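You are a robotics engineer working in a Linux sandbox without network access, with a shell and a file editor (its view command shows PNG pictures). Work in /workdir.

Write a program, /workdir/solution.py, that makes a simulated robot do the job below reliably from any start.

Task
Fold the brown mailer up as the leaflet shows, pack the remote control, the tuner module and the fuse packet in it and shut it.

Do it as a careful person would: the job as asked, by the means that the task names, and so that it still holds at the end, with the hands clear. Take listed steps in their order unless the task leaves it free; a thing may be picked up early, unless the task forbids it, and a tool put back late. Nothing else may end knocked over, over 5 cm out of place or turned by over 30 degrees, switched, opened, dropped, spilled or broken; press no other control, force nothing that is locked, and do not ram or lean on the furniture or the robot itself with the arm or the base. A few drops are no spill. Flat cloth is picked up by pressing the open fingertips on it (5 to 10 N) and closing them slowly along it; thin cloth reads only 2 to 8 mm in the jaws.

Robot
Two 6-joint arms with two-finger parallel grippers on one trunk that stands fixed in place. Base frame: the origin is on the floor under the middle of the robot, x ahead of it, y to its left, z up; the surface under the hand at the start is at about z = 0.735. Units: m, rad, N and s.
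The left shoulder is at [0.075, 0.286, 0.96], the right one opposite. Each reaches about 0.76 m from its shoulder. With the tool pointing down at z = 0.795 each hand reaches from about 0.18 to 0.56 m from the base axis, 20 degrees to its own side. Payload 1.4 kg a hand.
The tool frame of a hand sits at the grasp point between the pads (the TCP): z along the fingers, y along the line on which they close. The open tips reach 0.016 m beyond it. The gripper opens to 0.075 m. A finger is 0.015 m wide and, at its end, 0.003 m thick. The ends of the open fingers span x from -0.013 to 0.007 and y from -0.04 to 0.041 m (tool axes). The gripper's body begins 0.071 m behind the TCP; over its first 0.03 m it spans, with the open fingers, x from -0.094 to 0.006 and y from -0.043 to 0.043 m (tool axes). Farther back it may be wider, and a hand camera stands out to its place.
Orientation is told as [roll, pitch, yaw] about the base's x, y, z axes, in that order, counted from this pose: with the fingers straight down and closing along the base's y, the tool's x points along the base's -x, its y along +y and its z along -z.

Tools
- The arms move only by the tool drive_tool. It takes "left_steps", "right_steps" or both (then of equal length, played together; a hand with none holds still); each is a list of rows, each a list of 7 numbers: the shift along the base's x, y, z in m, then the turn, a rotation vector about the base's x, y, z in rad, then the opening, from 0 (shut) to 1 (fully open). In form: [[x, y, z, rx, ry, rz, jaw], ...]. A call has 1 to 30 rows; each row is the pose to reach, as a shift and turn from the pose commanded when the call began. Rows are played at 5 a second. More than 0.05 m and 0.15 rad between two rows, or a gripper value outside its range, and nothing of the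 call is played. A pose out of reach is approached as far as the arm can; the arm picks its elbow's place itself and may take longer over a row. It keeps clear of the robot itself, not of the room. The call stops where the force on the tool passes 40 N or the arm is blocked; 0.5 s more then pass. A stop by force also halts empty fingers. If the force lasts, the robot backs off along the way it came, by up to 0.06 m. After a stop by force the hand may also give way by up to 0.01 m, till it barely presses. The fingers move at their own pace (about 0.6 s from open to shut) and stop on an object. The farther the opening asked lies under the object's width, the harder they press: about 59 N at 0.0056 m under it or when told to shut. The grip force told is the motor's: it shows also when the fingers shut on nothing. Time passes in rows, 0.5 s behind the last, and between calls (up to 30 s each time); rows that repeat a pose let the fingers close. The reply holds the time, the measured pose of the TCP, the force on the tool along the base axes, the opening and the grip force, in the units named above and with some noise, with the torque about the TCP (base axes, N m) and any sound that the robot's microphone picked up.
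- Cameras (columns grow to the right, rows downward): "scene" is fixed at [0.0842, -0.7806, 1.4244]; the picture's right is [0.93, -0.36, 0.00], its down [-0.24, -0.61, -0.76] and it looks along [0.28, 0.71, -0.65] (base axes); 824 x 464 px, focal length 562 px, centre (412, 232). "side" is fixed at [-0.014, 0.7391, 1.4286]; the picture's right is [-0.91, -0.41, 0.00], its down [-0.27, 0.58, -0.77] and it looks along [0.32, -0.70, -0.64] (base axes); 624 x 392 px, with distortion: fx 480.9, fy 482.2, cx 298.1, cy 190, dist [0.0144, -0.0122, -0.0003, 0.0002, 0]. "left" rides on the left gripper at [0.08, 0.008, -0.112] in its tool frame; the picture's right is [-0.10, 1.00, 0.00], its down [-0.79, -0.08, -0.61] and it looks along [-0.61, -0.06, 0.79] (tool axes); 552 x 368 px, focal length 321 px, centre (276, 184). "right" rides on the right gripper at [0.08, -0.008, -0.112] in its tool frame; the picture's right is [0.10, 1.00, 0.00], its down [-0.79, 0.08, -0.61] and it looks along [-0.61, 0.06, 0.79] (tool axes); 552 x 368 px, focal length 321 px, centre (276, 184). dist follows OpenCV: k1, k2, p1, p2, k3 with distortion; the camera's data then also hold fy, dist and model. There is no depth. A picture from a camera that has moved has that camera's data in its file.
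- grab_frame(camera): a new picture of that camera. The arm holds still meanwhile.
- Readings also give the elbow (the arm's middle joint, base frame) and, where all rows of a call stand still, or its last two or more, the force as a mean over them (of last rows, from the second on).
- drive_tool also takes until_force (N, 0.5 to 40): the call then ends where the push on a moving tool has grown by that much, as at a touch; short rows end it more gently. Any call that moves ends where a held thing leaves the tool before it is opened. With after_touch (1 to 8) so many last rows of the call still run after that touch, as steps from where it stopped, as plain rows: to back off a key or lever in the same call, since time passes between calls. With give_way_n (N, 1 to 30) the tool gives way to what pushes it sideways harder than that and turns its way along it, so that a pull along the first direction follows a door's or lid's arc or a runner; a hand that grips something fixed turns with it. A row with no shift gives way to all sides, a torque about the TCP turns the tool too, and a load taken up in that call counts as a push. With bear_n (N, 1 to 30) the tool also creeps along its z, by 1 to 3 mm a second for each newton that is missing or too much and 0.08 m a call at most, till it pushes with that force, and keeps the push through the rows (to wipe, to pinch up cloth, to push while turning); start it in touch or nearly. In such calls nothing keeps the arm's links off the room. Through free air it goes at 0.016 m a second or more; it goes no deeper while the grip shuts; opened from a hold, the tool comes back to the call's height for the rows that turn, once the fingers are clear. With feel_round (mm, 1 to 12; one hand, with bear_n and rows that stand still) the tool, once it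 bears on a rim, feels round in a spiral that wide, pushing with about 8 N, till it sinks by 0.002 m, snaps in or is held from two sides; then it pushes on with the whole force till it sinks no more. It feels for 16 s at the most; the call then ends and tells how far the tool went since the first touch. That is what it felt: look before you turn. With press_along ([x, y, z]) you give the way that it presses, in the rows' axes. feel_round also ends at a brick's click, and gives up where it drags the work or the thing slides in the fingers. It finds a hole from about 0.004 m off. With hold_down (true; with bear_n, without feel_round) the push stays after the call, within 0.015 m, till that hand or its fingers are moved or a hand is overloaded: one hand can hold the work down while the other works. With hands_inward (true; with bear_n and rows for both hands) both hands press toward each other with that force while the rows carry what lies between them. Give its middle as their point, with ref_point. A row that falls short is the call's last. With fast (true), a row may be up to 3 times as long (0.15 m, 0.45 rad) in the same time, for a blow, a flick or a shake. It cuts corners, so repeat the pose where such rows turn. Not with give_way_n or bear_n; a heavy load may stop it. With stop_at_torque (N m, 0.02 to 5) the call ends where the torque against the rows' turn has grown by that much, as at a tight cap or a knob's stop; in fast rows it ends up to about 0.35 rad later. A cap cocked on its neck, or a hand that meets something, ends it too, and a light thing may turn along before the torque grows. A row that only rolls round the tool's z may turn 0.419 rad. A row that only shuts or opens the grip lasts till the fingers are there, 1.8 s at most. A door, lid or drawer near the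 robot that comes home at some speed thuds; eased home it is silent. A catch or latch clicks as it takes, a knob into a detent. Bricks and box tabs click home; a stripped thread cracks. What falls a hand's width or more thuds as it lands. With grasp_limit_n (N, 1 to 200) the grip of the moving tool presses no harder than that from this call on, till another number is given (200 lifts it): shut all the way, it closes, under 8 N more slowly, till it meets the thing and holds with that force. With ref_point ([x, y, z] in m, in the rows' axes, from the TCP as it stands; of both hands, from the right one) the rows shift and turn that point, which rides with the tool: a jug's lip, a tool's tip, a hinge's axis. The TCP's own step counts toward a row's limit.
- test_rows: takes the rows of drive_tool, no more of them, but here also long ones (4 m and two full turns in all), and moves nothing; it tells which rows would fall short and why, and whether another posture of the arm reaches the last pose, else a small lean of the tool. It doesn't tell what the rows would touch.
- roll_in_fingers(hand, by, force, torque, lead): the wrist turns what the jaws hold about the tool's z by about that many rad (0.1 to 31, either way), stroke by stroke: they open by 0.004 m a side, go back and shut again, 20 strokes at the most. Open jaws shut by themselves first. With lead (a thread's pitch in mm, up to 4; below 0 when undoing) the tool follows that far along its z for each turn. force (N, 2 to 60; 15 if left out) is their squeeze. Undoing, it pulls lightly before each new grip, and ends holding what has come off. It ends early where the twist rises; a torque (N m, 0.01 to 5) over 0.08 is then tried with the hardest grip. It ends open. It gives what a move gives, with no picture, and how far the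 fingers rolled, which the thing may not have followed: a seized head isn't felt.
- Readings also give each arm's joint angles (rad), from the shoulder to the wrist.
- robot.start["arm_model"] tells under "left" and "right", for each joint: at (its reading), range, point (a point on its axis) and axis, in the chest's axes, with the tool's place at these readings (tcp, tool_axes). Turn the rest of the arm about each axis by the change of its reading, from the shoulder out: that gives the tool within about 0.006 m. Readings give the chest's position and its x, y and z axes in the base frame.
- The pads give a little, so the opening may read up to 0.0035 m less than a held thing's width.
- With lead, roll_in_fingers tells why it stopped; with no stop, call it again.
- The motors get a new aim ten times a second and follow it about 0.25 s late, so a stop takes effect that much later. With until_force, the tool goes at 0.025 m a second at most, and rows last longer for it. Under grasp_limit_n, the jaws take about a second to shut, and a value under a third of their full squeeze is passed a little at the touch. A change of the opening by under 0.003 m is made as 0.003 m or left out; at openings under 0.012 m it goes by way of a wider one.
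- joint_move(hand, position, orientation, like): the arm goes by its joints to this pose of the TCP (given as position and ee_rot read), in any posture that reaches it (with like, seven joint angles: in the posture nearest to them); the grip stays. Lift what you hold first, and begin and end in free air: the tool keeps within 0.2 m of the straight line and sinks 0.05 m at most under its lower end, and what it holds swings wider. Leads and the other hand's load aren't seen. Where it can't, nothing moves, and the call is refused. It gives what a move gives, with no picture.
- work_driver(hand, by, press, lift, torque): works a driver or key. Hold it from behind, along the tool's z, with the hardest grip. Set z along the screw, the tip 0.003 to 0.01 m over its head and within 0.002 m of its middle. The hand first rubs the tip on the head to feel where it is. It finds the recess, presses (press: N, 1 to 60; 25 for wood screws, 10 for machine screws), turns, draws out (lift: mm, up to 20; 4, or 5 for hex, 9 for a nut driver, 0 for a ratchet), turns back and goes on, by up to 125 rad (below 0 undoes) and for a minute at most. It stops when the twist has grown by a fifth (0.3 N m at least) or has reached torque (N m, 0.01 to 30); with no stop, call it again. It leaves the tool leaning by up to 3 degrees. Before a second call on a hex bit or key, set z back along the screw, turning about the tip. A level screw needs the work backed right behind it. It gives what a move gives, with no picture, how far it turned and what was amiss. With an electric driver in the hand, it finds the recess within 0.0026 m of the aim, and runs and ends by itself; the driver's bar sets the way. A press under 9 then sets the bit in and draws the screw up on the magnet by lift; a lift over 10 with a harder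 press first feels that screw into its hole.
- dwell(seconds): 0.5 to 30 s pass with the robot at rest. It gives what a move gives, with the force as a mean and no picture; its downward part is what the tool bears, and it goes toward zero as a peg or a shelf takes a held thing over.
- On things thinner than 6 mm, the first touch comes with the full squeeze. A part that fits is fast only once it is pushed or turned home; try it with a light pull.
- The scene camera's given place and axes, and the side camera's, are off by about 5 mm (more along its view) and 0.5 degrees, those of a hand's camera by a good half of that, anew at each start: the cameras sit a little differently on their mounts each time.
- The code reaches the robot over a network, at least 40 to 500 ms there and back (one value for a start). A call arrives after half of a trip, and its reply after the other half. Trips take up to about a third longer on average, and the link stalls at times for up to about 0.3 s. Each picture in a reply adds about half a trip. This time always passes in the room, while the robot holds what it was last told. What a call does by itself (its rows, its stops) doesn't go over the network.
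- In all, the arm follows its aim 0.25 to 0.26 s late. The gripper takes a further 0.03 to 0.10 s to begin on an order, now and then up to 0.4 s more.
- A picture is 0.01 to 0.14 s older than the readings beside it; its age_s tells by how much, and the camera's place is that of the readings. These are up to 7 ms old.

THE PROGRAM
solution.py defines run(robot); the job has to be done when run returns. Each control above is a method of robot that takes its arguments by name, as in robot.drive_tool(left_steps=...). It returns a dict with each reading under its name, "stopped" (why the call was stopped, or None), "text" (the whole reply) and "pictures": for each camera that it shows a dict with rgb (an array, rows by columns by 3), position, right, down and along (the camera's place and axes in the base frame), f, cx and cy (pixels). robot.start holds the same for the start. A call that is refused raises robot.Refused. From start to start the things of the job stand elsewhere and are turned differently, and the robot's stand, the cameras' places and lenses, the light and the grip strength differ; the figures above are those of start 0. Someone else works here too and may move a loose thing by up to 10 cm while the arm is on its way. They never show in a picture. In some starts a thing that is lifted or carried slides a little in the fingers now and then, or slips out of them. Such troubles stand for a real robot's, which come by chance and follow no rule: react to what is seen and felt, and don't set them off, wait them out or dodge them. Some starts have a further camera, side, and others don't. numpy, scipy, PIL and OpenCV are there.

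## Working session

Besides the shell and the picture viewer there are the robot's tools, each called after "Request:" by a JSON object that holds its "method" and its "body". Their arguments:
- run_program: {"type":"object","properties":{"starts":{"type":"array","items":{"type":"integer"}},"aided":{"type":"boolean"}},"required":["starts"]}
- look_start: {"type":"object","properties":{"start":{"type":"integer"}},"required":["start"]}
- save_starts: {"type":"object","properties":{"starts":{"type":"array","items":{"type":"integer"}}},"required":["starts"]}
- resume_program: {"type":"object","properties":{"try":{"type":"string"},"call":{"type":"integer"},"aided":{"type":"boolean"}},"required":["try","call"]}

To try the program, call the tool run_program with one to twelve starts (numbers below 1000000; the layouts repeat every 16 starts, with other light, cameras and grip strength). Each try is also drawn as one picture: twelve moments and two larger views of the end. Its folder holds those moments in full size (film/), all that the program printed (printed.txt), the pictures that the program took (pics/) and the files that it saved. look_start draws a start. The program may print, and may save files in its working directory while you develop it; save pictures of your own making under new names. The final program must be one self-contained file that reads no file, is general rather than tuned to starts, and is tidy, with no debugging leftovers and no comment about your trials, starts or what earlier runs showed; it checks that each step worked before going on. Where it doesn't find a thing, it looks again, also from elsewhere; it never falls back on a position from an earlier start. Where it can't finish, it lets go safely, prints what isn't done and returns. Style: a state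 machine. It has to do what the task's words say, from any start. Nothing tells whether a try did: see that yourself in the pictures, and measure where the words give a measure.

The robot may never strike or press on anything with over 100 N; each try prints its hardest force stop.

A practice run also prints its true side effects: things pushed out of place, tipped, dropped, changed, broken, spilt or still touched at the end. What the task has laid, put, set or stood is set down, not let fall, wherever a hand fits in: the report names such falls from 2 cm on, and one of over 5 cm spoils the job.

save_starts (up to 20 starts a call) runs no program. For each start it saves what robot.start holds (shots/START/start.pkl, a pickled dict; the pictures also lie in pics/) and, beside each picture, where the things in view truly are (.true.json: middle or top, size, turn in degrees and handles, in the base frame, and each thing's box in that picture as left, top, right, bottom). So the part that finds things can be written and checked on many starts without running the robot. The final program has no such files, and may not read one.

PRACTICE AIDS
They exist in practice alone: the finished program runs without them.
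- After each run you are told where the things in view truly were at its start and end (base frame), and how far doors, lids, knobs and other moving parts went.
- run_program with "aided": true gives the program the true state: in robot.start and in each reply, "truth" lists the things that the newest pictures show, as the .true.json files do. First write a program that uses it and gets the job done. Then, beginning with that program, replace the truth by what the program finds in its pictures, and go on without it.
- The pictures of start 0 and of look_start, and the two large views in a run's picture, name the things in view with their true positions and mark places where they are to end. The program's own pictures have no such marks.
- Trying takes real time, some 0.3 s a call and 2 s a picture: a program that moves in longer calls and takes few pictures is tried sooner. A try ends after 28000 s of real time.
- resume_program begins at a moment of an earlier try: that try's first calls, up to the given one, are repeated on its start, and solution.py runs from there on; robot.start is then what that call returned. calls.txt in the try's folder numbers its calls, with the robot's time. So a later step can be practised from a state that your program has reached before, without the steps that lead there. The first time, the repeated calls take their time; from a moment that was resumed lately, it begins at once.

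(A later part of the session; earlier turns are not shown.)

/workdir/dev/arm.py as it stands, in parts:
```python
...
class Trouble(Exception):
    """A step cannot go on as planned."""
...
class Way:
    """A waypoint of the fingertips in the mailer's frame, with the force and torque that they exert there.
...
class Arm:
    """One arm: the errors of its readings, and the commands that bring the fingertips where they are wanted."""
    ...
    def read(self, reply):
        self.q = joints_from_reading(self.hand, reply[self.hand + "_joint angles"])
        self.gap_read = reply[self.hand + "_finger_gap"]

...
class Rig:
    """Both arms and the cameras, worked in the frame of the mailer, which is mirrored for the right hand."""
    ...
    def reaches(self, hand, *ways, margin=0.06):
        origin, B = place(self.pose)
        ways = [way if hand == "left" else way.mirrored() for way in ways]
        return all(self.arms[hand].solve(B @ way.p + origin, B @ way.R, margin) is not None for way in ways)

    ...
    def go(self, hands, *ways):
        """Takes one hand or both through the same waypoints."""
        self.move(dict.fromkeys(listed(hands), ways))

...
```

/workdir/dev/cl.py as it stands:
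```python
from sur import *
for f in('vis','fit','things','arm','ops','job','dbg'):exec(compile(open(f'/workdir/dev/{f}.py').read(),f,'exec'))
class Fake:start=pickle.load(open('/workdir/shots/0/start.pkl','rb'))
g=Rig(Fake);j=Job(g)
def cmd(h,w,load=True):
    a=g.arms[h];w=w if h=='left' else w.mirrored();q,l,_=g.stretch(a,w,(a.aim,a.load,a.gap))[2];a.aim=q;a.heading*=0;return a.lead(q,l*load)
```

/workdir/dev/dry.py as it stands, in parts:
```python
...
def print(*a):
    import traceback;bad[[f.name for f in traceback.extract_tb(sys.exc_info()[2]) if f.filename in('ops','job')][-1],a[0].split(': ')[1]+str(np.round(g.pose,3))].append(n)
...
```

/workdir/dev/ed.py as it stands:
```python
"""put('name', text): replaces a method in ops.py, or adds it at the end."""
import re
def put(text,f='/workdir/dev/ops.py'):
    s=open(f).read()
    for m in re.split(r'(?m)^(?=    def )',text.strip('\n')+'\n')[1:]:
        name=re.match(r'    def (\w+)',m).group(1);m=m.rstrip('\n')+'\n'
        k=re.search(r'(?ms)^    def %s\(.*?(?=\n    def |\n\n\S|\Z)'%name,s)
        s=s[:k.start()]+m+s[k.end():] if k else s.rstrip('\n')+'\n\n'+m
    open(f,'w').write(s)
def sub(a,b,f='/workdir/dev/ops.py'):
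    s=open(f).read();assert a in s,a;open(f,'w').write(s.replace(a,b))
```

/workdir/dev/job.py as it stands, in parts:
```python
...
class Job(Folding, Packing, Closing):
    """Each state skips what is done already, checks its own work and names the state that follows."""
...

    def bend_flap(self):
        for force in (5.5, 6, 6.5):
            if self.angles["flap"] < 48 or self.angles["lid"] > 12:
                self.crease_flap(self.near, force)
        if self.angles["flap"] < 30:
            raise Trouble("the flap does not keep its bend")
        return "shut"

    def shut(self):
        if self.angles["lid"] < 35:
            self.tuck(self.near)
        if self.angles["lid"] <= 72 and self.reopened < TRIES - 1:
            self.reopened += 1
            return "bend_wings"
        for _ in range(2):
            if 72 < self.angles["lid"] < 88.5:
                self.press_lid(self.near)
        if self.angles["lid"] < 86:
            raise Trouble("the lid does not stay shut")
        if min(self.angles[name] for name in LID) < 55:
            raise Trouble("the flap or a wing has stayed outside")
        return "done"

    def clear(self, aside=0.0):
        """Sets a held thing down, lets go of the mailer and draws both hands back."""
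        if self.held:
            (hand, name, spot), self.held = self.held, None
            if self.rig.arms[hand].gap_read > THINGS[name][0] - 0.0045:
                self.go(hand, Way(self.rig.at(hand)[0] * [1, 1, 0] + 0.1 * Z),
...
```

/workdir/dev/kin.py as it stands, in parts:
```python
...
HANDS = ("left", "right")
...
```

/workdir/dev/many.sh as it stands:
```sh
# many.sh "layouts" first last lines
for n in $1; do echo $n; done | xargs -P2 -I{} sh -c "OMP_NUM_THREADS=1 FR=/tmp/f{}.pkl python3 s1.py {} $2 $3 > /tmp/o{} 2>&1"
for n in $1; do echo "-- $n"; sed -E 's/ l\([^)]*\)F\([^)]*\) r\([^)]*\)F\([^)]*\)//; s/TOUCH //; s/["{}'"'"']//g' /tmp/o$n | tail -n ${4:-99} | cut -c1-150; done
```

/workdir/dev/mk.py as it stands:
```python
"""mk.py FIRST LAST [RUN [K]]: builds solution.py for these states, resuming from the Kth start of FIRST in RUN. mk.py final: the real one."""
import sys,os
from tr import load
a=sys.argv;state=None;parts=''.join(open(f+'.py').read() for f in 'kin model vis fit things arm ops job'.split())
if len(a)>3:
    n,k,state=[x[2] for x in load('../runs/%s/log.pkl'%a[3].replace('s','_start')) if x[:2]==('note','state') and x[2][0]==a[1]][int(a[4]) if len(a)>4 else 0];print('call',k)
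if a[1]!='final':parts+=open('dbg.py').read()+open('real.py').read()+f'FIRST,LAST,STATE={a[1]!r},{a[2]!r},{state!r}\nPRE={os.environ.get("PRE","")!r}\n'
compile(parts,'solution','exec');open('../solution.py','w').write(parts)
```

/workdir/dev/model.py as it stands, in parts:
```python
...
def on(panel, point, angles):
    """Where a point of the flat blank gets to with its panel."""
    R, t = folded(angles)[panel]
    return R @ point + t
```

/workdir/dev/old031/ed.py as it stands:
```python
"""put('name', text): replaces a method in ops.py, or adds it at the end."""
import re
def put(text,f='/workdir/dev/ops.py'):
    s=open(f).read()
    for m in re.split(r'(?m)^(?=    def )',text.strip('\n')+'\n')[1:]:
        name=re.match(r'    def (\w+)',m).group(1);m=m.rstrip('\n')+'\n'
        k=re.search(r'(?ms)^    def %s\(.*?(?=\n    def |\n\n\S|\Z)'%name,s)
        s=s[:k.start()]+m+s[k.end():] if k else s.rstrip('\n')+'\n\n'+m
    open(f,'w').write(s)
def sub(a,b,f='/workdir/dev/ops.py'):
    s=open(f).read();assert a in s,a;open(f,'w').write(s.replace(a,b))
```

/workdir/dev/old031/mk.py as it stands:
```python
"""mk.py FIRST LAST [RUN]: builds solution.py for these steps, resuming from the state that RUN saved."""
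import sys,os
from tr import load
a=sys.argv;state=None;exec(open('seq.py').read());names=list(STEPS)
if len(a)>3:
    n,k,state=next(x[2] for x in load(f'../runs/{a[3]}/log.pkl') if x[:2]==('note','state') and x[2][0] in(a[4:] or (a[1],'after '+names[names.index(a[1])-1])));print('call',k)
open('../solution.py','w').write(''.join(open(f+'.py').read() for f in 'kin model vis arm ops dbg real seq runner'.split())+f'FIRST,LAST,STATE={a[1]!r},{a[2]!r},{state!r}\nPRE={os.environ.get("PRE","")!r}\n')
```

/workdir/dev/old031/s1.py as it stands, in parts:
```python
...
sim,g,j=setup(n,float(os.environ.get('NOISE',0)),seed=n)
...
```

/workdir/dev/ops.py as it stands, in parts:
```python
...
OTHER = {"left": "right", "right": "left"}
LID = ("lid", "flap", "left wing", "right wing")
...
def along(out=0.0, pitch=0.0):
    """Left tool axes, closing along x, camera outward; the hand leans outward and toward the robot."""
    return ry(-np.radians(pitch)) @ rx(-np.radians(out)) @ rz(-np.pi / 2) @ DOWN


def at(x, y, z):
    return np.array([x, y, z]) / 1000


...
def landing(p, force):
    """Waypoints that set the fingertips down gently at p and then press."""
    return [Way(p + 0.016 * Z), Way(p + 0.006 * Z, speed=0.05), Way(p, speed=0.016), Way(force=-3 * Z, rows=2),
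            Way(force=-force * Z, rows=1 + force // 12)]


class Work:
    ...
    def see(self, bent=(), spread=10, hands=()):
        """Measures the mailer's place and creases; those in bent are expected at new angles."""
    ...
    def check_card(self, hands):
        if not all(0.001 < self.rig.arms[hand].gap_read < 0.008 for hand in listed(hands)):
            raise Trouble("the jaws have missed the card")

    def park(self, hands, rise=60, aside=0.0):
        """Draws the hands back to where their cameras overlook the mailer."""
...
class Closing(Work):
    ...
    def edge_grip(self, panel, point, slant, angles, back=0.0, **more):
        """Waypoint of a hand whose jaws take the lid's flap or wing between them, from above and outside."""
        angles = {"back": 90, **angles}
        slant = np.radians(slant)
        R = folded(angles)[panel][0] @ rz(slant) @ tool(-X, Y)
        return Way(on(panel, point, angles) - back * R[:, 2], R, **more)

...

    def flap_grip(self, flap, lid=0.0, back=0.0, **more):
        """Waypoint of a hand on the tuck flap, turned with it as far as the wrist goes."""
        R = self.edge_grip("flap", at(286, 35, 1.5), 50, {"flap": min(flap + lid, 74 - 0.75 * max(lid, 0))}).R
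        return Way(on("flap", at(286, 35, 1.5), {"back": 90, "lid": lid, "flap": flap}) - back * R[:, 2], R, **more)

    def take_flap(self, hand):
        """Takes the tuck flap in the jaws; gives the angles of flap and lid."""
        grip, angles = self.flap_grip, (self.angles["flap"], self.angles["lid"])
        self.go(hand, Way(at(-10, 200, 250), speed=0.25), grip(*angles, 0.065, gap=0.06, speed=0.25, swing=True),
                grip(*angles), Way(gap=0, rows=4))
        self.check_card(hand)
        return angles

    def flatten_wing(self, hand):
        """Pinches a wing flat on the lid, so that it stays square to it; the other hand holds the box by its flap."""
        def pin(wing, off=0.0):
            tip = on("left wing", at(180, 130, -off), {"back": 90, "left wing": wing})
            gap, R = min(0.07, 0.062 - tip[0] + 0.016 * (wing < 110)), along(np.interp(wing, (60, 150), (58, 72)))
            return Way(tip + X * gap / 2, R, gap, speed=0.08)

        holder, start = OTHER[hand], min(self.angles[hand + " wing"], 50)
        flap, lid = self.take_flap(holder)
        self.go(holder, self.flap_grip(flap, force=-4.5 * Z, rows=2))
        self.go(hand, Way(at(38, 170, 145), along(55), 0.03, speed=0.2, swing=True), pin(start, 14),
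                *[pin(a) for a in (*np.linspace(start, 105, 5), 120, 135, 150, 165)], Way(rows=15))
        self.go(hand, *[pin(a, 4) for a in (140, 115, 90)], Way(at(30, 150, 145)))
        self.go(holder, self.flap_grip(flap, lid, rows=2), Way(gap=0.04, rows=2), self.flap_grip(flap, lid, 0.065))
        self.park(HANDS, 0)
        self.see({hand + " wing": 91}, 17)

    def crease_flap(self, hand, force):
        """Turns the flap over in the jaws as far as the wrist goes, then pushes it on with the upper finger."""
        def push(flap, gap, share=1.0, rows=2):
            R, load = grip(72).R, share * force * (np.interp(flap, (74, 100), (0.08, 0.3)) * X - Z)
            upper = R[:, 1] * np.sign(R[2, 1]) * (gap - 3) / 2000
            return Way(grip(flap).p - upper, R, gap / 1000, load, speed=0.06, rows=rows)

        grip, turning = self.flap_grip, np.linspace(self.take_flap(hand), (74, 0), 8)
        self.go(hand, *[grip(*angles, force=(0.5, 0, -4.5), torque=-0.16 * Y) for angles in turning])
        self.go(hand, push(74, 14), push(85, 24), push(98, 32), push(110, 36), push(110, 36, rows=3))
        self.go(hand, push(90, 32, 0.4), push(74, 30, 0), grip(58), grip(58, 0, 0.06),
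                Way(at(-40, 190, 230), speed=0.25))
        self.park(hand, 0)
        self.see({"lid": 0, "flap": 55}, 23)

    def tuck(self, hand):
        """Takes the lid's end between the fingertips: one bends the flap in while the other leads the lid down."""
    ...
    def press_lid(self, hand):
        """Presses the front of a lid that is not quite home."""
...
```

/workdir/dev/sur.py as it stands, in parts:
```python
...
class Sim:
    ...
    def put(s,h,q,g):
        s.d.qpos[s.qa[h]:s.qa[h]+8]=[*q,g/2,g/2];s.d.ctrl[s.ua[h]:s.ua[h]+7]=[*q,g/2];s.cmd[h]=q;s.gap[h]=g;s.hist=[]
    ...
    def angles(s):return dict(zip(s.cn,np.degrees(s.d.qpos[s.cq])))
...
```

```bash
cd /workdir/dev && python3 - <<'E'
from ed import *
put('''
    def take_flap(self, hand):
        """Takes the tuck flap in the jaws and draws the lid upright; gives the flap's angle."""
        grip, flap, lid = self.flap_grip, self.angles["flap"], self.angles["lid"]
        self.go(hand, Way(at(-10, 200, 250), speed=0.25), grip(flap, lid, 0.065, gap=0.06 + 0.015 * (lid > 12), speed=0.25, swing=True),
                grip(flap, lid), Way(gap=0, rows=4), *[grip(flap, a, speed=0.08) for a in np.linspace(lid, 0, 3)[1:]])
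        self.check_card(hand)
        return flap

    def reopen(self, hand):
        """Bends the lid back till it stays upright again, while the other hand presses a side wall down."""
        R, grip = along(50), self.flap_grip
        p = at(-36, 91, 71)
        self.go(OTHER[hand], Way(p + at(0, 60, 30), R, 0, speed=0.25, swing=True), *landing(p, 12))
        flap, back = self.take_flap(hand), -min(self.angles["lid"] + 12, 50)
        self.go(hand, *[grip(flap, share * back, speed=0.08) for share in (0.3, 0.6, 1)], Way(force=2 * X, rows=8),
                *[grip(flap, share * back) for share in (0.6, 0.3, 0)], Way(gap=0.04, rows=2), grip(flap, 0, 0.065))
        self.go(OTHER[hand], Way(rows=2), Way(p + at(0, 60, 30)))
        self.park(HANDS, 0)
        self.see({"lid": 5, "flap": flap}, 20)
''')
sub('''        flap, lid = self.take_flap(holder)
        self.go(holder, self.flap_grip(flap, force=-4.5 * Z, rows=2))
''','''        flap = self.take_flap(holder)
        self.go(holder, Way(force=-4.5 * Z, rows=2))
''')
sub('self.go(holder, self.flap_grip(flap, lid, rows=2), Way(gap=0.04, rows=2), self.flap_grip(flap, lid, 0.065))','self.go(holder, Way(rows=2), Way(gap=0.05, rows=2), self.flap_grip(flap, 0, 0.065))')
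sub('np.linspace(self.take_flap(hand), (74, 0), 8)','np.linspace(self.take_flap(hand), 74, 8)');sub('grip(*angles, force=(0.5, 0, -4.5), torque=-0.16 * Y) for angles in','grip(a, force=(0.5, 0, -4.5), torque=-0.16 * Y) for a in')
sub('''        for force in (5.5, 6, 6.5):
            if self.angles["flap"] < 48 or self.angles["lid"] > 12:''','''        for _ in range(2):
            if self.angles["lid"] > 14:
                self.reopen(self.near)
        for force in (5.5, 6, 6.5):
            if self.angles["flap"] < 48:''','job.py')
E
for l in 22 42 52; do echo LID $l; PRE="sim.setbox({'lid':$l,'flap':70+($l>50)*8});j.rig.robot.dwell(seconds=1);j.see()" sh many.sh "8 1" bend_flap shut| grep -v press_lid; done; grep -n -B1 -A7 'peak' sur.py | sed -n 1,40p | cut -c1-220 | grep -E 'peak|spring'
```

```text
LID 22
-- 8
486 <module> (398,0,-0) 1 lid=23
508 reopen (399,0,-0) 1 lid=-6
513 tuck (399,0,-0) 1 lid=9 flap=128
526 tuck (398,0,-0) 1 lid=82 flap=95
TROUBLE []
shutting the lid: the lid does not stay shut
END shut
-- 1
508 <module> (392,-20,-0) 0 lid=23
529 reopen (393,-21,-0) 0 lid=-7
534 tuck (392,-20,-0) 0 lid=4 flap=132
547 tuck (390,-21,-0) -0 lid=81 flap=96
TROUBLE []
shutting the lid: the lid does not stay shut
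END shut
LID 42
-- 8
487 <module> (398,0,-0) 1 lid=47
511 reopen (399,1,-0) 0 lid=-14
515 tuck (400,0,-0) 0 lid=3 flap=130
529 tuck (397,1,-0) 1 lid=82 flap=95
TROUBLE []
shutting the lid: the lid does not stay shut
END shut
-- 1
509 <module> (392,-20,-0) 0 lid=47
532 reopen (394,-21,-0) 1 lid=-14
537 tuck (394,-21,-0) 1 lid=-2 flap=132
550 tuck (390,-23,-0) 0 lid=82 flap=96
TROUBLE []
shutting the lid: the lid does not stay shut
END shut
LID 52
-- 8
488 <module> (398,0,-0) 1 lid=58 flap=79
TROUBLE [reopen:645, take_flap:558, check_card:76]
bending the tuck flap: the jaws have missed the card
END bend_flap
-- 1
510 <module> (392,-20,-0) 0 lid=58 flap=79
TROUBLE [reopen:645, take_flap:558, check_card:76]
bending the tuck flap: the jaws have missed the card
END bend_flap
59:        s.cj=np.array([m.joint(n).id for n in s.cn]);s.peak=np.full(len(s.cn),.173)
68:            i=s.cq[s.cn.index(n)];s.d.qpos[i]=np.radians(a);s.m.qpos_spring[i]=np.radians((rest or {}).get(n,a));s.peak[s.cn.index(n)]=.173+s.m.qpos_spring[i]/.55
77:        q=d.qpos[s.cq];r=m.qpos_spring[s.cq];o=q-r;s.peak=np.maximum(s.peak,abs(q));m.jnt_stiffness[s.cj]=s.My*np.interp(s.peak,[.3,1.2],[1,float(os.environ.get('SOFT',.42))])/(.09+.48*s.peak)
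78-        m.qpos_spring[s.cq]=r+np.sign(o)*(np.maximum(abs(o)-.09-.48*abs(q),0)+.004*np.maximum(np.minimum(abs(o),.09+.48*abs(q))-.116-.333*abs(q),0))
82-            if h in s.latched:m.qpos_spring[s.cq[i]]=np.pi/2;m.jnt_stiffness[s.cj[i]]=2.;m.dof_damping[s.cv[i]]=.02;m.dof_armature[s.cv[i]]=3e-4
```

```bash
cd /workdir/dev && python3 - <<'E'
from ed import *
put('''
    def take_flap(self, hand):
        """Takes the tuck flap in the jaws and draws the lid upright; gives the flap's angle."""
        grip, flap, lid = self.flap_grip, self.angles["flap"], self.angles["lid"]
        self.go(hand, Way(at(-10, 200, 250), speed=0.25),
                grip(flap, lid, 0.065, gap=0.075 if lid > 12 else 0.06, speed=0.25, swing=True), grip(flap, lid),
                Way(gap=0, rows=4), grip(flap, lid / 2, speed=0.08), grip(flap, speed=0.08))
        self.check_card(hand)
        return flap

    def reopen(self, hand, back):
        """Bends the lid back past upright by this angle, while the other hand presses a side wall down."""
        grip, p, away = self.flap_grip, at(-36, 91, 71), at(-36, 150, 100)
        self.go(OTHER[hand], Way(away, along(50), 0, speed=0.25, swing=True), *landing(p, 12))
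        flap = self.take_flap(hand)
        self.go(hand, *[grip(flap, -share * back, speed=0.08) for share in (0.3, 0.6, 1)], Way(force=2 * X, rows=8),
                *[grip(flap, -share * back) for share in (0.6, 0.3, 0)], Way(gap=0.05, rows=2), grip(flap, 0, 0.065))
        self.go(OTHER[hand], Way(rows=2), Way(away))
        self.park(HANDS, 0)
        self.see({"lid": 5, "flap": flap}, 20)
''')
put('''
    def bend_flap(self):
        for force in (5.5, 6, 6.5):
            if self.angles["flap"] < 48:
                self.crease_flap(self.near, force)
        if self.angles["flap"] < 30:
            raise Trouble("the flap does not keep its bend")
        return "shut"

    def shut(self):
        """Tucks the lid in; one that springs open again is bent upright for another go."""
        if self.angles["lid"] < (35 if self.reopened else 20):
            self.tuck(self.near)
        if self.angles["lid"] <= 72 and self.reopened < 2:
            self.reopened += 1
            for more in (8, 24):
                if self.angles["lid"] > 14:
                    self.reopen(self.near, min(more + 0.7 * self.angles["lid"], 45))
            return "bend_wings"
        for _ in range(2):
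            if 72 < self.angles["lid"] < 88.5:
                self.press_lid(self.near)
        if self.angles["lid"] < 86:
            raise Trouble("the lid does not stay shut")
        if min(self.angles[name] for name in LID) < 55:
            raise Trouble("the flap or a wing has stayed outside")
        return "done"
''','job.py')
E
cat > inj.py <<'E'
_tuck=type(j).tuck
def bad(s,hand,_tuck=_tuck):
    if s.reopened:return _tuck(s,hand)
    def press(lid,force,off=0.):
        R=along(40,0);return Way(on("lid",at(212,20,-off),{"back":90,"lid":lid}),R,0,-force*Z,speed=.08)
    s.go(hand,Way(at(95,150,200),along(40),0,speed=.2,swing=True),press(0,0,25),*[press(a,a/20) for a in range(0,91,15)],Way(force=-10*Z,rows=10),press(90,0),press(60,0),press(30,0,20),Way(at(40,150,200)))
    s.park(hand);s.see(dict.fromkeys(LID,90),36)
if globals().get('sim') or int(abs(r.start['left_position'][0])*1e4)%3:type(j).tuck=bad
E
PRE="$(cat inj.py)" sh many.sh "8 1" bend_wings shut| grep -v press_lid; cat > /tmp/rch.py <<'E'
for f in 'kin model vis fit things arm ops job'.split():exec(open(f'/workdir/dev/{f}.py').read())
for pose in((.4,0,0),(.385,.035,0.05),(.42,-.035,-.05),(.42,-.035,.05),(.38,-.04,0)):
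  g=Rig.__new__(Rig);a=Arm.__new__(Arm);a.hand='left';a.errors=np.zeros(15);g.arms={'left':a};g.pose=np.array(pose);j=Job(g)
  def m(*w):return max([x for x in np.arange(-.1,.4,.02) if g.reaches('left',*w,margin=x)],default=-1).__round__(2)
  print(pose,[float(x) for x in (m(j.flap_grip(0)),m(j.flap_grip(0,0,.065)),m(j.flap_grip(-4,-3,.065)),m(j.flap_grip(70,-45)),m(j.flap_grip(45,-45)),m(Way(at(-36,91,71),along(50)),Way(at(-36,150,100),along(50))))])
E
python3 /tmp/rch.py
```

```text
-- 8
437 crease_wings (399,-0,-0) 1 lw=54 rw=53
459 flatten_wing (399,-0,-0) 1 lw=93
480 flatten_wing (398,0,-0) 1 rw=92
499 crease_flap (397,1,-0) -0 flap=62
514 bad (397,1,-0) -0 lid=53 flap=-11
TROUBLE [reopen:646]
shutting the lid: the left hand does not reach [0.499 0.036 0.97 ]
END shut
-- 1
458 crease_wings (393,-20,-0) 0 lw=53 rw=54
480 flatten_wing (393,-20,-0) 0 rw=92
502 flatten_wing (392,-20,-0) 0 lw=93
520 crease_flap (392,-20,-0) 1 flap=65
535 bad (392,-20,-0) 1 lid=53 flap=-11
TROUBLE [reopen:646]
shutting the lid: the right hand does not reach [ 0.494 -0.054  0.97 ]
END shut
(0.4, 0, 0) [0.38, 0.32, 0.04, 0.38, 0.36, 0.38]
(0.385, 0.035, 0.05) [0.38, 0.34, 0.1, 0.38, 0.38, 0.38]
(0.42, -0.035, -0.05) [0.38, 0.2, -1.0, 0.38, -1.0, 0.38]
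(0.42, -0.035, 0.05) [0.38, 0.38, 0.12, 0.38, 0.12, 0.38]
(0.38, -0.04, 0) [0.38, 0.38, 0.22, 0.38, 0.38, 0.38]
```

```bash
cd /workdir/dev && python3 - <<'E'
from ed import *
put('''
    def flap_grip(self, flap, lid=0.0, back=0.0, **more):
        """Waypoint of a hand on the tuck flap, turned with it as far as the wrist goes."""
        spot, turn = at(286, 35, 1.5), np.clip(flap + lid, 0, 74 - 0.75 * max(lid, 0))
        R = self.edge_grip("flap", spot, 50, {"flap": turn}).R
        return Way(on("flap", spot, {"back": 90, "lid": lid, "flap": flap}) - back * R[:, 2], R, **more)

    def reopen(self, hand, back):
        """Bends the lid back past upright by this angle, while the other hand presses a side wall down."""
        grip, p, away = self.flap_grip, at(-36, 91, 71), at(-36, 150, 100)
        self.go(OTHER[hand], Way(away, along(50), 0, speed=0.25, swing=True), *landing(p, 12))
        flap = max(self.take_flap(hand), 30)
        self.go(hand, *[grip(70, -share * back, speed=0.08) for share in (0.3, 0.6, 1)], Way(force=2 * X, rows=8),
                grip(flap, -0.3 * back), grip(flap), Way(gap=0.05, rows=2), grip(flap, 0, 0.065, swing=True))
        self.go(OTHER[hand], Way(rows=2), Way(away))
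        self.park(HANDS, 0)
        self.see({"lid": 5, "flap": flap}, 20)
''')
sub('self.flap_grip(flap, 0, 0.065))','self.flap_grip(flap, 0, 0.065, swing=True))')
E
PRE="$(cat inj.py)" sh many.sh "8 1" bend_wings shut| grep -v press_lid; sed -n 1,40p dry.py | cut -c1-200 | head -30; python3 dry.py 6 1 2>&1 | tail -12 | cut -c1-250
```

```text
-- 8
437 crease_wings (399,-0,-0) 1 lw=54 rw=53
459 flatten_wing (399,-0,-0) 1 lw=93
480 flatten_wing (398,0,-0) 1 rw=92
499 crease_flap (397,1,-0) -0 flap=62
514 bad (397,1,-0) 0 lid=53 flap=-11
537 reopen (397,1,-0) 0 lid=-4 flap=35
555 crease_flap (396,2,-0) -0 lid=17 flap=63
560 tuck (396,2,-0) -0 lid=35 flap=123
573 tuck (392,4,-0) 1 lid=88 flap=91
END done
-- 1
459 crease_wings (393,-20,-0) 0 lw=53 rw=54
480 flatten_wing (393,-20,-0) 0 rw=92
502 flatten_wing (392,-20,-0) 0 lw=92
520 crease_flap (392,-20,-0) 1 flap=65
535 bad (392,-20,-0) 1 lid=53 flap=-11
559 reopen (392,-21,-0) 0 lid=-5 flap=36
576 crease_flap (391,-21,-0) 1 lid=12 flap=73
581 tuck (391,-21,-0) 1 lid=28 flap=126
594 tuck (386,-23,-0) -1 lid=81 flap=96
TROUBLE []
shutting the lid: the lid does not stay shut
END shut
"""dry.py [N]: kinematic dry run of all layouts with N samples of arm errors: reach troubles, joint limits, clearance."""
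exec(open('cl.py').read())
import inspect,collections
E=pickle.load(open('/tmp/errors.pkl','rb'));M=np.array([-1,1,1,1,-1,-1,1,-1,1]+[1]*6);rng=np.random.default_rng(int(sys.argv[2]) if len(sys.argv)>2 else 0)
pool=[e['left'] for e in E]+[e['right']*M for e in E];bad=collections.defaultdict(list)
def where():return next(f.function for f in inspect.stack(0) if f.filename in('ops','job') )
class G(Rig):
    def resync(s,h):s.arms[h].unsure=False
    def views(s,*a):return []
    def look(s,c):return None
    def play(s,plan,moving):
        w=where()
        for k,(h,a) in enumerate(s.arms.items()):
            a.command=a.q=a.aim;a.gap_read=a.gap
            if a in moving:
                m=np.minimum(plan[:,k,:6]-Q_LOW,Q_HIGH-plan[:,k,:6]).min(0)
                if m.min()<.0125:bad[w,'limit J%d'%(m.argmin()+1)].append(n)
        if w!='park' or s.begun:
          for row in plan[::3]:
            for k,v in clearance(dict(zip(HANDS,row[:,:6]))).items():
                if v<0:bad[w,k.split('-')[-1]].append(n)
        s.begun=True;s.heard='click'
class J(Job):
    def see(s,bent=(),*a):
        s.angles.update(bent)
        if 'front' in bent and bent['front']<30:s.angles['front']+=bent['front']>9 and 8
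    def check_card(s,h):pass
    def check_held(s):pass
    def in_tray(s,*a):return None
    def locate(s,v,name,*a,**k):t=T[name];return np.array([*t['centre'][:2],BOARD_Z+.002])+shift[name],np.radians(t['yaw']+90)
('pack', 'the remote control is seen neither in the tray nor within reach[ 0.41  -0.021  0.   ]') {14: 1}
('pack', 'the remote control is seen neither in the tray nor within reach[ 0.41  -0.026  0.   ]') {14: 1}
('pack', 'the remote control is seen neither in the tray nor within reach[0.4  0.02 0.  ]') {3: 6}
('pack', 'the remote control is seen neither in the tray nor within reach[0.41  0.001 0.   ]') {15: 1}
('pack', 'the remote control is seen neither in the tray nor within reach[0.41  0.005 0.   ]') {15: 1}
('pack', 'the remote control is seen neither in the tray nor within reach[0.41  0.012 0.   ]') {15: 1}
('pack', 'the remote control is seen neither in the tray nor within reach[0.41  0.013 0.   ]') {15: 1}
('pack', 'the remote control is seen neither in the tray nor within reach[0.41 0.   0.  ]') {0: 6, 4: 6, 5: 6, 6: 1, 7: 6, 8: 6, 9: 6, 10: 5, 11: 6, 12: 6, 13: 6, 15: 2}
('pry', 'arms') {1: 8, 2: 2, 3: 7, 6: 3, 14: 4}
('pry', 'body') {0: 12, 2: 2, 3: 7, 4: 20, 6: 19, 8: 3, 11: 7, 12: 1, 13: 3}
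('release', 'arms') {4: 3, 6: 2, 8: 3}
('roll_side', 'arms') {3: 1, 6: 1, 8: 1}
```

```bash
cd /workdir/dev && sed -i 's/    def check_held(s):pass/    def feels(s,*a):return True/' dry.py && python3 dry.py 6 1 2>&1 | grep -E "flat|take_flap|crease_flap|tuck|shut|bend_|reach" | cut -c1-200; PRE="$(cat inj.py)" python3 mk.py measure shut
```

```text
('flatten_wing', 'limit J4') {2: 1, 4: 1, 5: 2, 6: 1, 7: 1, 9: 1, 10: 1, 12: 4, 13: 2}
('take_flap', 'limit J4') {2: 2, 4: 2, 5: 2, 6: 3, 7: 1, 9: 1, 10: 2, 12: 5, 13: 2}
('tuck', 'limit J4') {6: 1}
```

Request:
{"method": "run_program", "body": {"starts": [209,216,217,218,219,225,226,227,230,238], "aided": true}}

```text
start 209: the program ran to its end; ended at 868 s after 388 calls; force stops 0; side effects: none; picture: runs/041_start209/film.png
truly, at the start (base frame, m): brown mailer middle [0.409, -0.105, 0.747], turned -90.0 degrees; remote control middle [0.395, 0.272, 0.754], turned 8.0 degrees; brown mailer inside top [0.413, -0.105, 0.749], turned -90.0 degrees; tuner module middle [0.574, -0.333, 0.754], turned -23.0 degrees; fuse packet middle [0.409, -0.456, 0.754], turned 109.0 degrees; brown mailer right front ear middle [0.318, -0.224, 0.747], turned to -0.0 degrees (shut 90.0, open 0.0); brown mailer left front ear middle [0.319, 0.016, 0.747], turned to -0.0 degrees (shut 90.0, open 0.0); brown mailer right outer wall middle [0.408, -0.239, 0.747], turned to 0.0 degrees (shut 90.0, open 0.0); brown mailer right wall top middle [0.408, -0.278, 0.747], turned to -0.0 degrees (shut 90.0, open 0.0); brown mailer right inner wall middle [0.408, -0.316, 0.747], turned to -0.0 degrees (shut 90.0, open 0.0); brown mailer front wall middle [0.317, -0.104, 0.747], turned to 0.0 degrees (shut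 90.0, open 0.0); brown mailer left outer wall middle [0.409, 0.029, 0.747], turned to 0.0 degrees (shut 90.0, open 0.0); brown mailer left wall top middle [0.409, 0.068, 0.747], turned to -0.0 degrees (shut 90.0, open 0.0); brown mailer left inner wall middle [0.41, 0.106, 0.747], turned to -0.0 degrees (shut 90.0, open 0.0); brown mailer right back ear middle [0.499, -0.225, 0.747], turned to 0.0 degrees (shut 90.0, open 0.0); brown mailer left back ear middle [0.5, 0.015, 0.747], turned to 0.0 degrees (shut 90.0, open 0.0)
truly, at the end (base frame, m): brown mailer middle [0.389, -0.014, 0.747], turned -88.0 degrees; brown mailer right lid wing middle [0.388, -0.099, 0.831], turned to 92.8 degrees (shut 90.0, open 0.0); brown mailer right wall top middle [0.392, -0.109, 0.819], turned to 89.2 degrees (shut 90.0, open 0.0); brown mailer left lid wing middle [0.382, 0.072, 0.831], turned to 93.7 degrees (shut 90.0, open 0.0); brown mailer left wall top middle [0.385, 0.082, 0.819], turned to 89.1 degrees (shut 90.0, open 0.0); brown mailer right outer wall middle [0.392, -0.112, 0.783], turned to 89.6 degrees (shut 90.0, open 0.0); brown mailer left outer wall middle [0.385, 0.085, 0.783], turned to 89.6 degrees (shut 90.0, open 0.0); brown mailer right inner wall middle [0.392, -0.105, 0.784], turned to 90.2 degrees (shut 90.0, open 0.0); brown mailer left inner wall middle [0.386, 0.078, 0.784], turned to 90.3 degrees (shut 90.0, open 0.0); brown mailer tuck flap middle [0.327, -0.016, 0.877], turned to 54.1 degrees (shut 90.0, open 0.0); brown mailer lid middle [0.401, -0.013, 0.852], turned to 50.9 degrees (shut 90.0, open 0.0); brown mailer front wall middle [0.333, -0.016, 0.783], turned to 90.9 degrees (shut 90.0, open 0.0); black work board middle [0.489, -0.105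, 0.74], turned -90.0 degrees; brown mailer back wall middle [0.444, -0.012, 0.783], turned to 91.1 degrees (shut 90.0, open 0.0)
truly, parts that move: brown mailer right front ear turns from 90 (shut) to 0 (open) degrees: -0 at the start, -3.1 to 168.1 on the way, 89.5 at the end; brown mailer left front ear turns from 90 (shut) to 0 (open) degrees: -0 at the start, -3.1 to 172 on the way, 89.5 at the end; brown mailer right outer wall turns from 90 (shut) to 0 (open) degrees: 0 at the start, 0 to 90.4 on the way, 89.6 at the end; brown mailer right wall top turns from 90 (shut) to 0 (open) degrees: -0 at the start, -0.1 to 91.1 on the way, 89.2 at the end; brown mailer right inner wall turns from 90 (shut) to 0 (open) degrees: -0 at the start, -0 to 124.5 on the way, 90.2 at the end; brown mailer front wall turns from 90 (shut) to 0 (open) degrees: 0 at the start, 0 to 136.3 on the way, 90.9 at the end; brown mailer left outer wall turns from 90 (shut) to 0 (open) degrees: 0 at the start, -0.1 to 90.4 on the way, 89.6 at the end; brown mailer left wall top turns from 90 (shut) to 0 (open) degrees: -0 at the start, -0.1 to 90.9 on the way, 89.1 at the end

start 216: the program ran to its end; ended at 594 s after 335 calls; force stops 0; side effects: none; picture: runs/041_start216/film.png
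truly, at the start (base frame, m): brown mailer middle [0.36, 0.005, 0.747], turned -90.0 degrees; remote control middle [0.419, 0.387, 0.754], turned -159.0 degrees; brown mailer inside top [0.364, 0.005, 0.749], turned -90.0 degrees; tuner module middle [0.575, -0.282, 0.754], turned 179.0 degrees; fuse packet middle [0.358, -0.346, 0.754], turned -142.0 degrees; brown mailer right wall top middle [0.362, -0.168, 0.747], turned to -0.0 degrees (shut 90.0, open 0.0); brown mailer right inner wall middle [0.362, -0.206, 0.747], turned to -0.0 degrees (shut 90.0, open 0.0); brown mailer right outer wall middle [0.361, -0.129, 0.747], turned to 0.0 degrees (shut 90.0, open 0.0); brown mailer left outer wall middle [0.359, 0.139, 0.747], turned to 0.0 degrees (shut 90.0, open 0.0); brown mailer left front ear middle [0.269, 0.124, 0.747], turned to -0.0 degrees (shut 90.0, open 0.0); brown mailer left wall top middle [0.359, 0.178, 0.747], turned to -0.0 degrees (shut 90.0, open 0.0); brown mailer right front ear middle [0.271, -0.116, 0.747], turned to -0.0 degrees (shut 90.0, open 0.0); brown mailer left inner wall middle [0.359, 0.216, 0.747], turned to -0.0 degrees (shut 90.0, open 0.0); brown mailer front wall middle [0.269, 0.004, 0.747], turned to 0.0 degrees (shut 90.0, open 0.0); brown mailer right back ear middle [0.452, -0.115, 0.747], turned to 0.0 degrees (shut 90.0, open 0.0); brown mailer left back ear middle [0.45, 0.125, 0.747], turned to 0.0 degrees (shut 90.0, open 0.0)
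truly, at the end (base frame, m): brown mailer middle [0.395, 0.0, 0.747], turned -90.0 degrees; brown mailer left wall top middle [0.396, 0.095, 0.819], turned to 90.0 degrees (shut 90.0, open 0.0); brown mailer right wall top middle [0.394, -0.095, 0.819], turned to 88.2 degrees (shut 90.0, open 0.0); brown mailer left outer wall middle [0.396, 0.099, 0.783], turned to 89.6 degrees (shut 90.0, open 0.0); brown mailer right outer wall middle [0.394, -0.098, 0.783], turned to 89.6 degrees (shut 90.0, open 0.0); brown mailer left lid wing middle [0.398, 0.087, 0.79], turned to 90.1 degrees (shut 90.0, open 0.0); brown mailer left inner wall middle [0.396, 0.092, 0.784], turned to 89.4 degrees (shut 90.0, open 0.0); brown mailer right lid wing middle [0.396, -0.086, 0.79], turned to 91.5 degrees (shut 90.0, open 0.0); brown mailer right inner wall middle [0.394, -0.091, 0.784], turned to 91.3 degrees (shut 90.0, open 0.0); brown mailer lid middle [0.395, 0.0, 0.816], turned to 91.3 degrees (shut 90.0, open 0.0); brown mailer front wall middle [0.338, 0.001, 0.783], turned to 89.3 degrees (shut 90.0, open 0.0); brown mailer tuck flap middle [0.341, 0.001, 0.782], turned to 88.3 degrees (shut 90.0, open 0.0); brown mailer back wall middle [0.451, 0.0, 0.783], turned to 91.1 degrees (shut 90.0, open 0.0); black work board middle [0.441, 0.005, 0.74], turned -90.0 degrees
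truly, parts that move: brown mailer right wall top turns from 90 (shut) to 0 (open) degrees: -0 at the start, -0 to 90.1 on the way, 88.2 at the end; brown mailer right inner wall turns from 90 (shut) to 0 (open) degrees: -0 at the start, -0 to 124 on the way, 91.3 at the end; brown mailer right outer wall turns from 90 (shut) to 0 (open) degrees: 0 at the start, 0 to 90.4 on the way, 89.6 at the end; brown mailer left outer wall turns from 90 (shut) to 0 (open) degrees: 0 at the start, 0 to 90.4 on the way, 89.6 at the end; brown mailer left front ear turns from 90 (shut) to 0 (open) degrees: -0 at the start, -2.2 to 172 on the way, 89.5 at the end; brown mailer left wall top turns from 90 (shut) to 0 (open) degrees: -0 at the start, -0 to 91.2 on the way, 90 at the end; brown mailer right front ear turns from 90 (shut) to 0 (open) degrees: -0 at the start, -2.2 to 172 on the way, 89.5 at the end; brown mailer left inner wall turns from 90 (shut) to 0 (open) degrees: -0 at the start, -0 to 123.6 on the way, 89.4 at the end

start 217: the program ran to its end; ended at 712 s after 368 calls; force stops 1, the hardest at 40 N; side effects: none; picture: runs/041_start217/film.png
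truly, at the start (base frame, m): brown mailer middle [0.417, -0.02, 0.747], turned -90.0 degrees; remote control middle [0.446, 0.368, 0.754], turned -163.0 degrees; brown mailer inside top [0.421, -0.02, 0.749], turned -90.0 degrees; tuner module middle [0.62, -0.247, 0.754], turned -112.0 degrees; fuse packet middle [0.543, -0.434, 0.754], turned 12.0 degrees; brown mailer left front ear middle [0.326, 0.1, 0.747], turned to -0.0 degrees (shut 90.0, open 0.0); brown mailer right front ear middle [0.326, -0.14, 0.747], turned to -0.0 degrees (shut 90.0, open 0.0); brown mailer right wall top middle [0.417, -0.193, 0.747], turned to -0.0 degrees (shut 90.0, open 0.0); brown mailer right outer wall middle [0.417, -0.154, 0.747], turned to 0.0 degrees (shut 90.0, open 0.0); brown mailer right inner wall middle [0.417, -0.231, 0.747], turned to -0.0 degrees (shut 90.0, open 0.0); brown mailer left outer wall middle [0.417, 0.114, 0.747], turned to 0.0 degrees (shut 90.0, open 0.0); brown mailer front wall middle [0.325, -0.02, 0.747], turned to 0.0 degrees (shut 90.0, open 0.0); brown mailer left wall top middle [0.417, 0.153, 0.747], turned to -0.0 degrees (shut 90.0, open 0.0); brown mailer left inner wall middle [0.417, 0.191, 0.747], turned to -0.0 degrees (shut 90.0, open 0.0); brown mailer right back ear middle [0.508, -0.14, 0.747], turned to 0.0 degrees (shut 90.0, open 0.0); brown mailer left back ear middle [0.508, 0.1, 0.747], turned to 0.0 degrees (shut 90.0, open 0.0)
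truly, at the end (base frame, m): brown mailer middle [0.397, 0.003, 0.747], turned -90.0 degrees; brown mailer right wall top middle [0.398, -0.092, 0.818], turned to 90.4 degrees (shut 90.0, open 0.0); brown mailer left wall top middle [0.397, 0.098, 0.819], turned to 88.5 degrees (shut 90.0, open 0.0); brown mailer right outer wall middle [0.398, -0.095, 0.783], turned to 89.6 degrees (shut 90.0, open 0.0); brown mailer left outer wall middle [0.397, 0.102, 0.783], turned to 89.6 degrees (shut 90.0, open 0.0); brown mailer right inner wall middle [0.398, -0.088, 0.784], turned to 89.0 degrees (shut 90.0, open 0.0); brown mailer right lid wing middle [0.399, -0.082, 0.79], turned to 93.5 degrees (shut 90.0, open 0.0); brown mailer left inner wall middle [0.397, 0.095, 0.784], turned to 91.0 degrees (shut 90.0, open 0.0); brown mailer lid middle [0.398, 0.003, 0.816], turned to 91.2 degrees (shut 90.0, open 0.0); brown mailer front wall middle [0.34, 0.003, 0.783], turned to 89.3 degrees (shut 90.0, open 0.0); brown mailer back wall middle [0.453, 0.003, 0.783], turned to 91.1 degrees (shut 90.0, open 0.0); black work board middle [0.497, -0.02, 0.74], turned -90.0 degrees
truly, parts that move: brown mailer left front ear turns from 90 (shut) to 0 (open) degrees: -0 at the start, -1.2 to 172 on the way, 89.5 at the end; brown mailer right front ear turns from 90 (shut) to 0 (open) degrees: -0 at the start, -1.2 to 172 on the way, 89.5 at the end; brown mailer right wall top turns from 90 (shut) to 0 (open) degrees: -0 at the start, -0 to 91.8 on the way, 90.4 at the end; brown mailer right outer wall turns from 90 (shut) to 0 (open) degrees: 0 at the start, 0 to 90.4 on the way, 89.6 at the end; brown mailer right inner wall turns from 90 (shut) to 0 (open) degrees: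 -0 at the start, -0 to 123.1 on the way, 89 at the end; brown mailer left outer wall turns from 90 (shut) to 0 (open) degrees: 0 at the start, 0 to 90.4 on the way, 89.6 at the end; brown mailer front wall turns from 90 (shut) to 0 (open) degrees: 0 at the start, 0 to 134.9 on the way, 89.3 at the end; brown mailer left wall top turns from 90 (shut) to 0 (open) degrees: -0 at the start, -0 to 89.4 on the way, 88.5 at the end

start 218: the program ran to its end; ended at 649 s after 389 calls; force stops 0; side effects: none; picture: runs/041_start218/film.png
truly, at the start (base frame, m): brown mailer middle [0.461, -0.034, 0.747], turned -90.0 degrees; remote control middle [0.477, 0.343, 0.754], turned 27.0 degrees; brown mailer inside top [0.465, -0.034, 0.749], turned -90.0 degrees; tuner module middle [0.625, -0.382, 0.754], turned 97.0 degrees; fuse packet middle [0.419, -0.42, 0.754], turned -88.0 degrees; brown mailer left front ear middle [0.37, 0.086, 0.747], turned to -0.0 degrees (shut 90.0, open 0.0); brown mailer front wall middle [0.369, -0.034, 0.747], turned to 0.0 degrees (shut 90.0, open 0.0); brown mailer right front ear middle [0.37, -0.154, 0.747], turned to -0.0 degrees (shut 90.0, open 0.0); brown mailer left outer wall middle [0.461, 0.1, 0.747], turned to 0.0 degrees (shut 90.0, open 0.0); brown mailer right outer wall middle [0.461, -0.168, 0.747], turned to 0.0 degrees (shut 90.0, open 0.0); brown mailer left wall top middle [0.461, 0.139, 0.747], turned to -0.0 degrees (shut 90.0, open 0.0); brown mailer right wall top middle [0.461, -0.207, 0.747], turned to -0.0 degrees (shut 90.0, open 0.0); brown mailer right inner wall middle [0.461, -0.245, 0.747], turned to -0.0 degrees (shut 90.0, open 0.0); brown mailer left inner wall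 middle [0.461, 0.177, 0.747], turned to -0.0 degrees (shut 90.0, open 0.0); brown mailer left back ear middle [0.551, 0.086, 0.747], turned to 0.0 degrees (shut 90.0, open 0.0); brown mailer right back ear middle [0.551, -0.154, 0.747], turned to 0.0 degrees (shut 90.0, open 0.0)
truly, at the end (base frame, m): brown mailer middle [0.353, 0.0, 0.747], turned -109.0 degrees; remote control middle [0.365, -0.001, 0.757], turned -18.0 degrees; brown mailer inside top [0.356, -0.001, 0.749], turned -109.0 degrees; tuner module middle [0.359, -0.009, 0.773], turned 164.0 degrees; fuse packet middle [0.362, -0.004, 0.789], turned -17.0 degrees; brown mailer right lid wing middle [0.338, -0.087, 0.863], turned to 91.1 degrees (shut 90.0, open 0.0); brown mailer left lid wing middle [0.394, 0.076, 0.863], turned to 92.9 degrees (shut 90.0, open 0.0); brown mailer left wall top middle [0.384, 0.09, 0.819], turned to 88.7 degrees (shut 90.0, open 0.0); brown mailer right wall top middle [0.322, -0.09, 0.818], turned to 90.6 degrees (shut 90.0, open 0.0); brown mailer left front ear middle [0.354, 0.1, 0.782], turned to 89.5 degrees (shut 90.0, open 0.0); brown mailer left outer wall middle [0.385, 0.093, 0.783], turned to 89.6 degrees (shut 90.0, open 0.0); brown mailer left inner wall middle [0.382, 0.086, 0.784], turned to 90.7 degrees (shut 90.0, open 0.0); brown mailer right outer wall middle [0.321, -0.093, 0.783], turned to 89.6 degrees (shut 90.0, open 0.0); brown mailer right inner wall middle [0.323, -0.087, 0.783], turned to 88.8 degrees (shut 90.0, open 0.0); brown mailer lid middle [0.39, -0.013, 0.871], turned to 15.4 degrees (shut 90.0, open 0.0); brown mailer tuck flap middle [0.347, 0.002, 0.935], turned to 53.5 degrees (shut 90.0, open 0.0)
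truly, parts that move: brown mailer left front ear turns from 90 (shut) to 0 (open) degrees: -0 at the start, -1.5 to 172 on the way, 89.5 at the end; brown mailer front wall turns from 90 (shut) to 0 (open) degrees: 0 at the start, 0 to 135.2 on the way, 89.5 at the end; brown mailer right front ear turns from 90 (shut) to 0 (open) degrees: -0 at the start, -1.5 to 172 on the way, 89.5 at the end; brown mailer left outer wall turns from 90 (shut) to 0 (open) degrees: 0 at the start, 0 to 90.3 on the way, 89.6 at the end; brown mailer right outer wall turns from 90 (shut) to 0 (open) degrees: 0 at the start, 0 to 90.4 on the way, 89.6 at the end; brown mailer left wall top turns from 90 (shut) to 0 (open) degrees: -0 at the start, -0.1 to 89.5 on the way, 88.7 at the end; brown mailer right wall top turns from 90 (shut) to 0 (open) degrees: -0 at the start, -0 to 91.4 on the way, 90.6 at the end; brown mailer right inner wall turns from 90 (shut) to 0 (open) degrees: -0 at the start, -0 to 123.7 on the way, 88.8 at the end

start 219: the program ran to its end; ended at 650 s after 359 calls; force stops 0; side effects: none; picture: runs/041_start219/film.png
truly, at the start (base frame, m): brown mailer middle [0.361, -0.005, 0.747], turned -89.0 degrees; remote control middle [0.348, 0.371, 0.754], turned 121.0 degrees; brown mailer inside top [0.365, -0.004, 0.749], turned -89.0 degrees; tuner module middle [0.524, -0.369, 0.754], turned 142.0 degrees; fuse packet middle [0.392, -0.407, 0.754], turned 145.0 degrees; brown mailer right front ear middle [0.271, -0.125, 0.747], turned to -0.0 degrees (shut 90.0, open 0.0); brown mailer left front ear middle [0.269, 0.115, 0.747], turned to -0.0 degrees (shut 90.0, open 0.0); brown mailer front wall middle [0.269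, -0.005, 0.747], turned to 0.0 degrees (shut 90.0, open 0.0); brown mailer right wall top middle [0.362, -0.177, 0.747], turned to -0.0 degrees (shut 90.0, open 0.0); brown mailer right outer wall middle [0.362, -0.138, 0.747], turned to 0.0 degrees (shut 90.0, open 0.0); brown mailer right inner wall middle [0.363, -0.216, 0.747], turned to -0.0 degrees (shut 90.0, open 0.0); brown mailer left outer wall middle [0.359, 0.129, 0.747], turned to 0.0 degrees (shut 90.0, open 0.0); brown mailer left wall top middle [0.359, 0.168, 0.747], turned to -0.0 degrees (shut 90.0, open 0.0); brown mailer left inner wall middle [0.359, 0.207, 0.747], turned to -0.0 degrees (shut 90.0, open 0.0); brown mailer right back ear middle [0.452, -0.124, 0.747], turned to 0.0 degrees (shut 90.0, open 0.0); brown mailer left back ear middle [0.45, 0.116, 0.747], turned to 0.0 degrees (shut 90.0, open 0.0)
truly, at the end (base frame, m): brown mailer middle [0.327, 0.02, 0.747], turned -102.0 degrees; brown mailer right wall top middle [0.308, -0.073, 0.819], turned to 89.9 degrees (shut 90.0, open 0.0); brown mailer left wall top middle [0.346, 0.114, 0.819], turned to 90.1 degrees (shut 90.0, open 0.0); brown mailer right outer wall middle [0.307, -0.076, 0.783], turned to 89.6 degrees (shut 90.0, open 0.0); brown mailer left outer wall middle [0.347, 0.117, 0.783], turned to 89.6 degrees (shut 90.0, open 0.0); brown mailer right inner wall middle [0.309, -0.069, 0.784], turned to 89.5 degrees (shut 90.0, open 0.0); brown mailer right lid wing middle [0.312, -0.064, 0.79], turned to 93.0 degrees (shut 90.0, open 0.0); brown mailer left lid wing middle [0.346, 0.104, 0.79], turned to 93.3 degrees (shut 90.0, open 0.0); brown mailer left inner wall middle [0.345, 0.11, 0.784], turned to 89.3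 degrees (shut 90.0, open 0.0); brown mailer lid middle [0.327, 0.02, 0.816], turned to 91.2 degrees (shut 90.0, open 0.0); brown mailer front wall middle [0.271, 0.032, 0.783], turned to 89.3 degrees (shut 90.0, open 0.0); brown mailer back wall middle [0.382, 0.009, 0.783], turned to 91.0 degrees (shut 90.0, open 0.0); black work board middle [0.441, -0.004, 0.74], turned -89.0 degrees
truly, parts that move: brown mailer right front ear turns from 90 (shut) to 0 (open) degrees: -0 at the start, -1.2 to 172 on the way, 89.5 at the end; brown mailer left front ear turns from 90 (shut) to 0 (open) degrees: -0 at the start, -1.2 to 172 on the way, 89.5 at the end; brown mailer front wall turns from 90 (shut) to 0 (open) degrees: 0 at the start, 0 to 134.9 on the way, 89.3 at the end; brown mailer right wall top turns from 90 (shut) to 0 (open) degrees: -0 at the start, -0 to 92 on the way, 89.9 at the end; brown mailer right outer wall turns from 90 (shut) to 0 (open) degrees: 0 at the start, 0 to 90.4 on the way, 89.6 at the end; brown mailer right inner wall turns from 90 (shut) to 0 (open) degrees: -0 at the start, -0 to 124.1 on the way, 89.5 at the end; brown mailer left outer wall turns from 90 (shut) to 0 (open) degrees: 0 at the start, 0 to 90.4 on the way, 89.6 at the end; brown mailer left wall top turns from 90 (shut) to 0 (open) degrees: -0 at the start, -0 to 91.3 on the way, 90.1 at the end

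start 225: the program ran to its end; ended at 780 s after 360 calls; force stops 0; side effects: none; picture: runs/041_start225/film.png
truly, at the start (base frame, m): brown mailer middle [0.409, -0.105, 0.747], turned -90.0 degrees; remote control middle [0.395, 0.272, 0.754], turned 8.0 degrees; brown mailer inside top [0.413, -0.105, 0.749], turned -90.0 degrees; tuner module middle [0.574, -0.333, 0.754], turned -23.0 degrees; fuse packet middle [0.409, -0.456, 0.754], turned 109.0 degrees; brown mailer left front ear middle [0.319, 0.016, 0.747], turned to -0.0 degrees (shut 90.0, open 0.0); brown mailer right front ear middle [0.318, -0.224, 0.747], turned to -0.0 degrees (shut 90.0, open 0.0); brown mailer right wall top middle [0.408, -0.278, 0.747], turned to -0.0 degrees (shut 90.0, open 0.0); brown mailer right outer wall middle [0.408, -0.239, 0.747], turned to 0.0 degrees (shut 90.0, open 0.0); brown mailer right inner wall middle [0.408, -0.316, 0.747], turned to -0.0 degrees (shut 90.0, open 0.0); brown mailer front wall middle [0.317, -0.104, 0.747], turned to 0.0 degrees (shut 90.0, open 0.0); brown mailer left outer wall middle [0.409, 0.029, 0.747], turned to 0.0 degrees (shut 90.0, open 0.0); brown mailer left wall top middle [0.409, 0.068, 0.747], turned to -0.0 degrees (shut 90.0, open 0.0); brown mailer left inner wall middle [0.41, 0.106, 0.747], turned to -0.0 degrees (shut 90.0, open 0.0); brown mailer right back ear middle [0.499, -0.225, 0.747], turned to 0.0 degrees (shut 90.0, open 0.0); brown mailer left back ear middle [0.5, 0.015, 0.747], turned to 0.0 degrees (shut 90.0, open 0.0)
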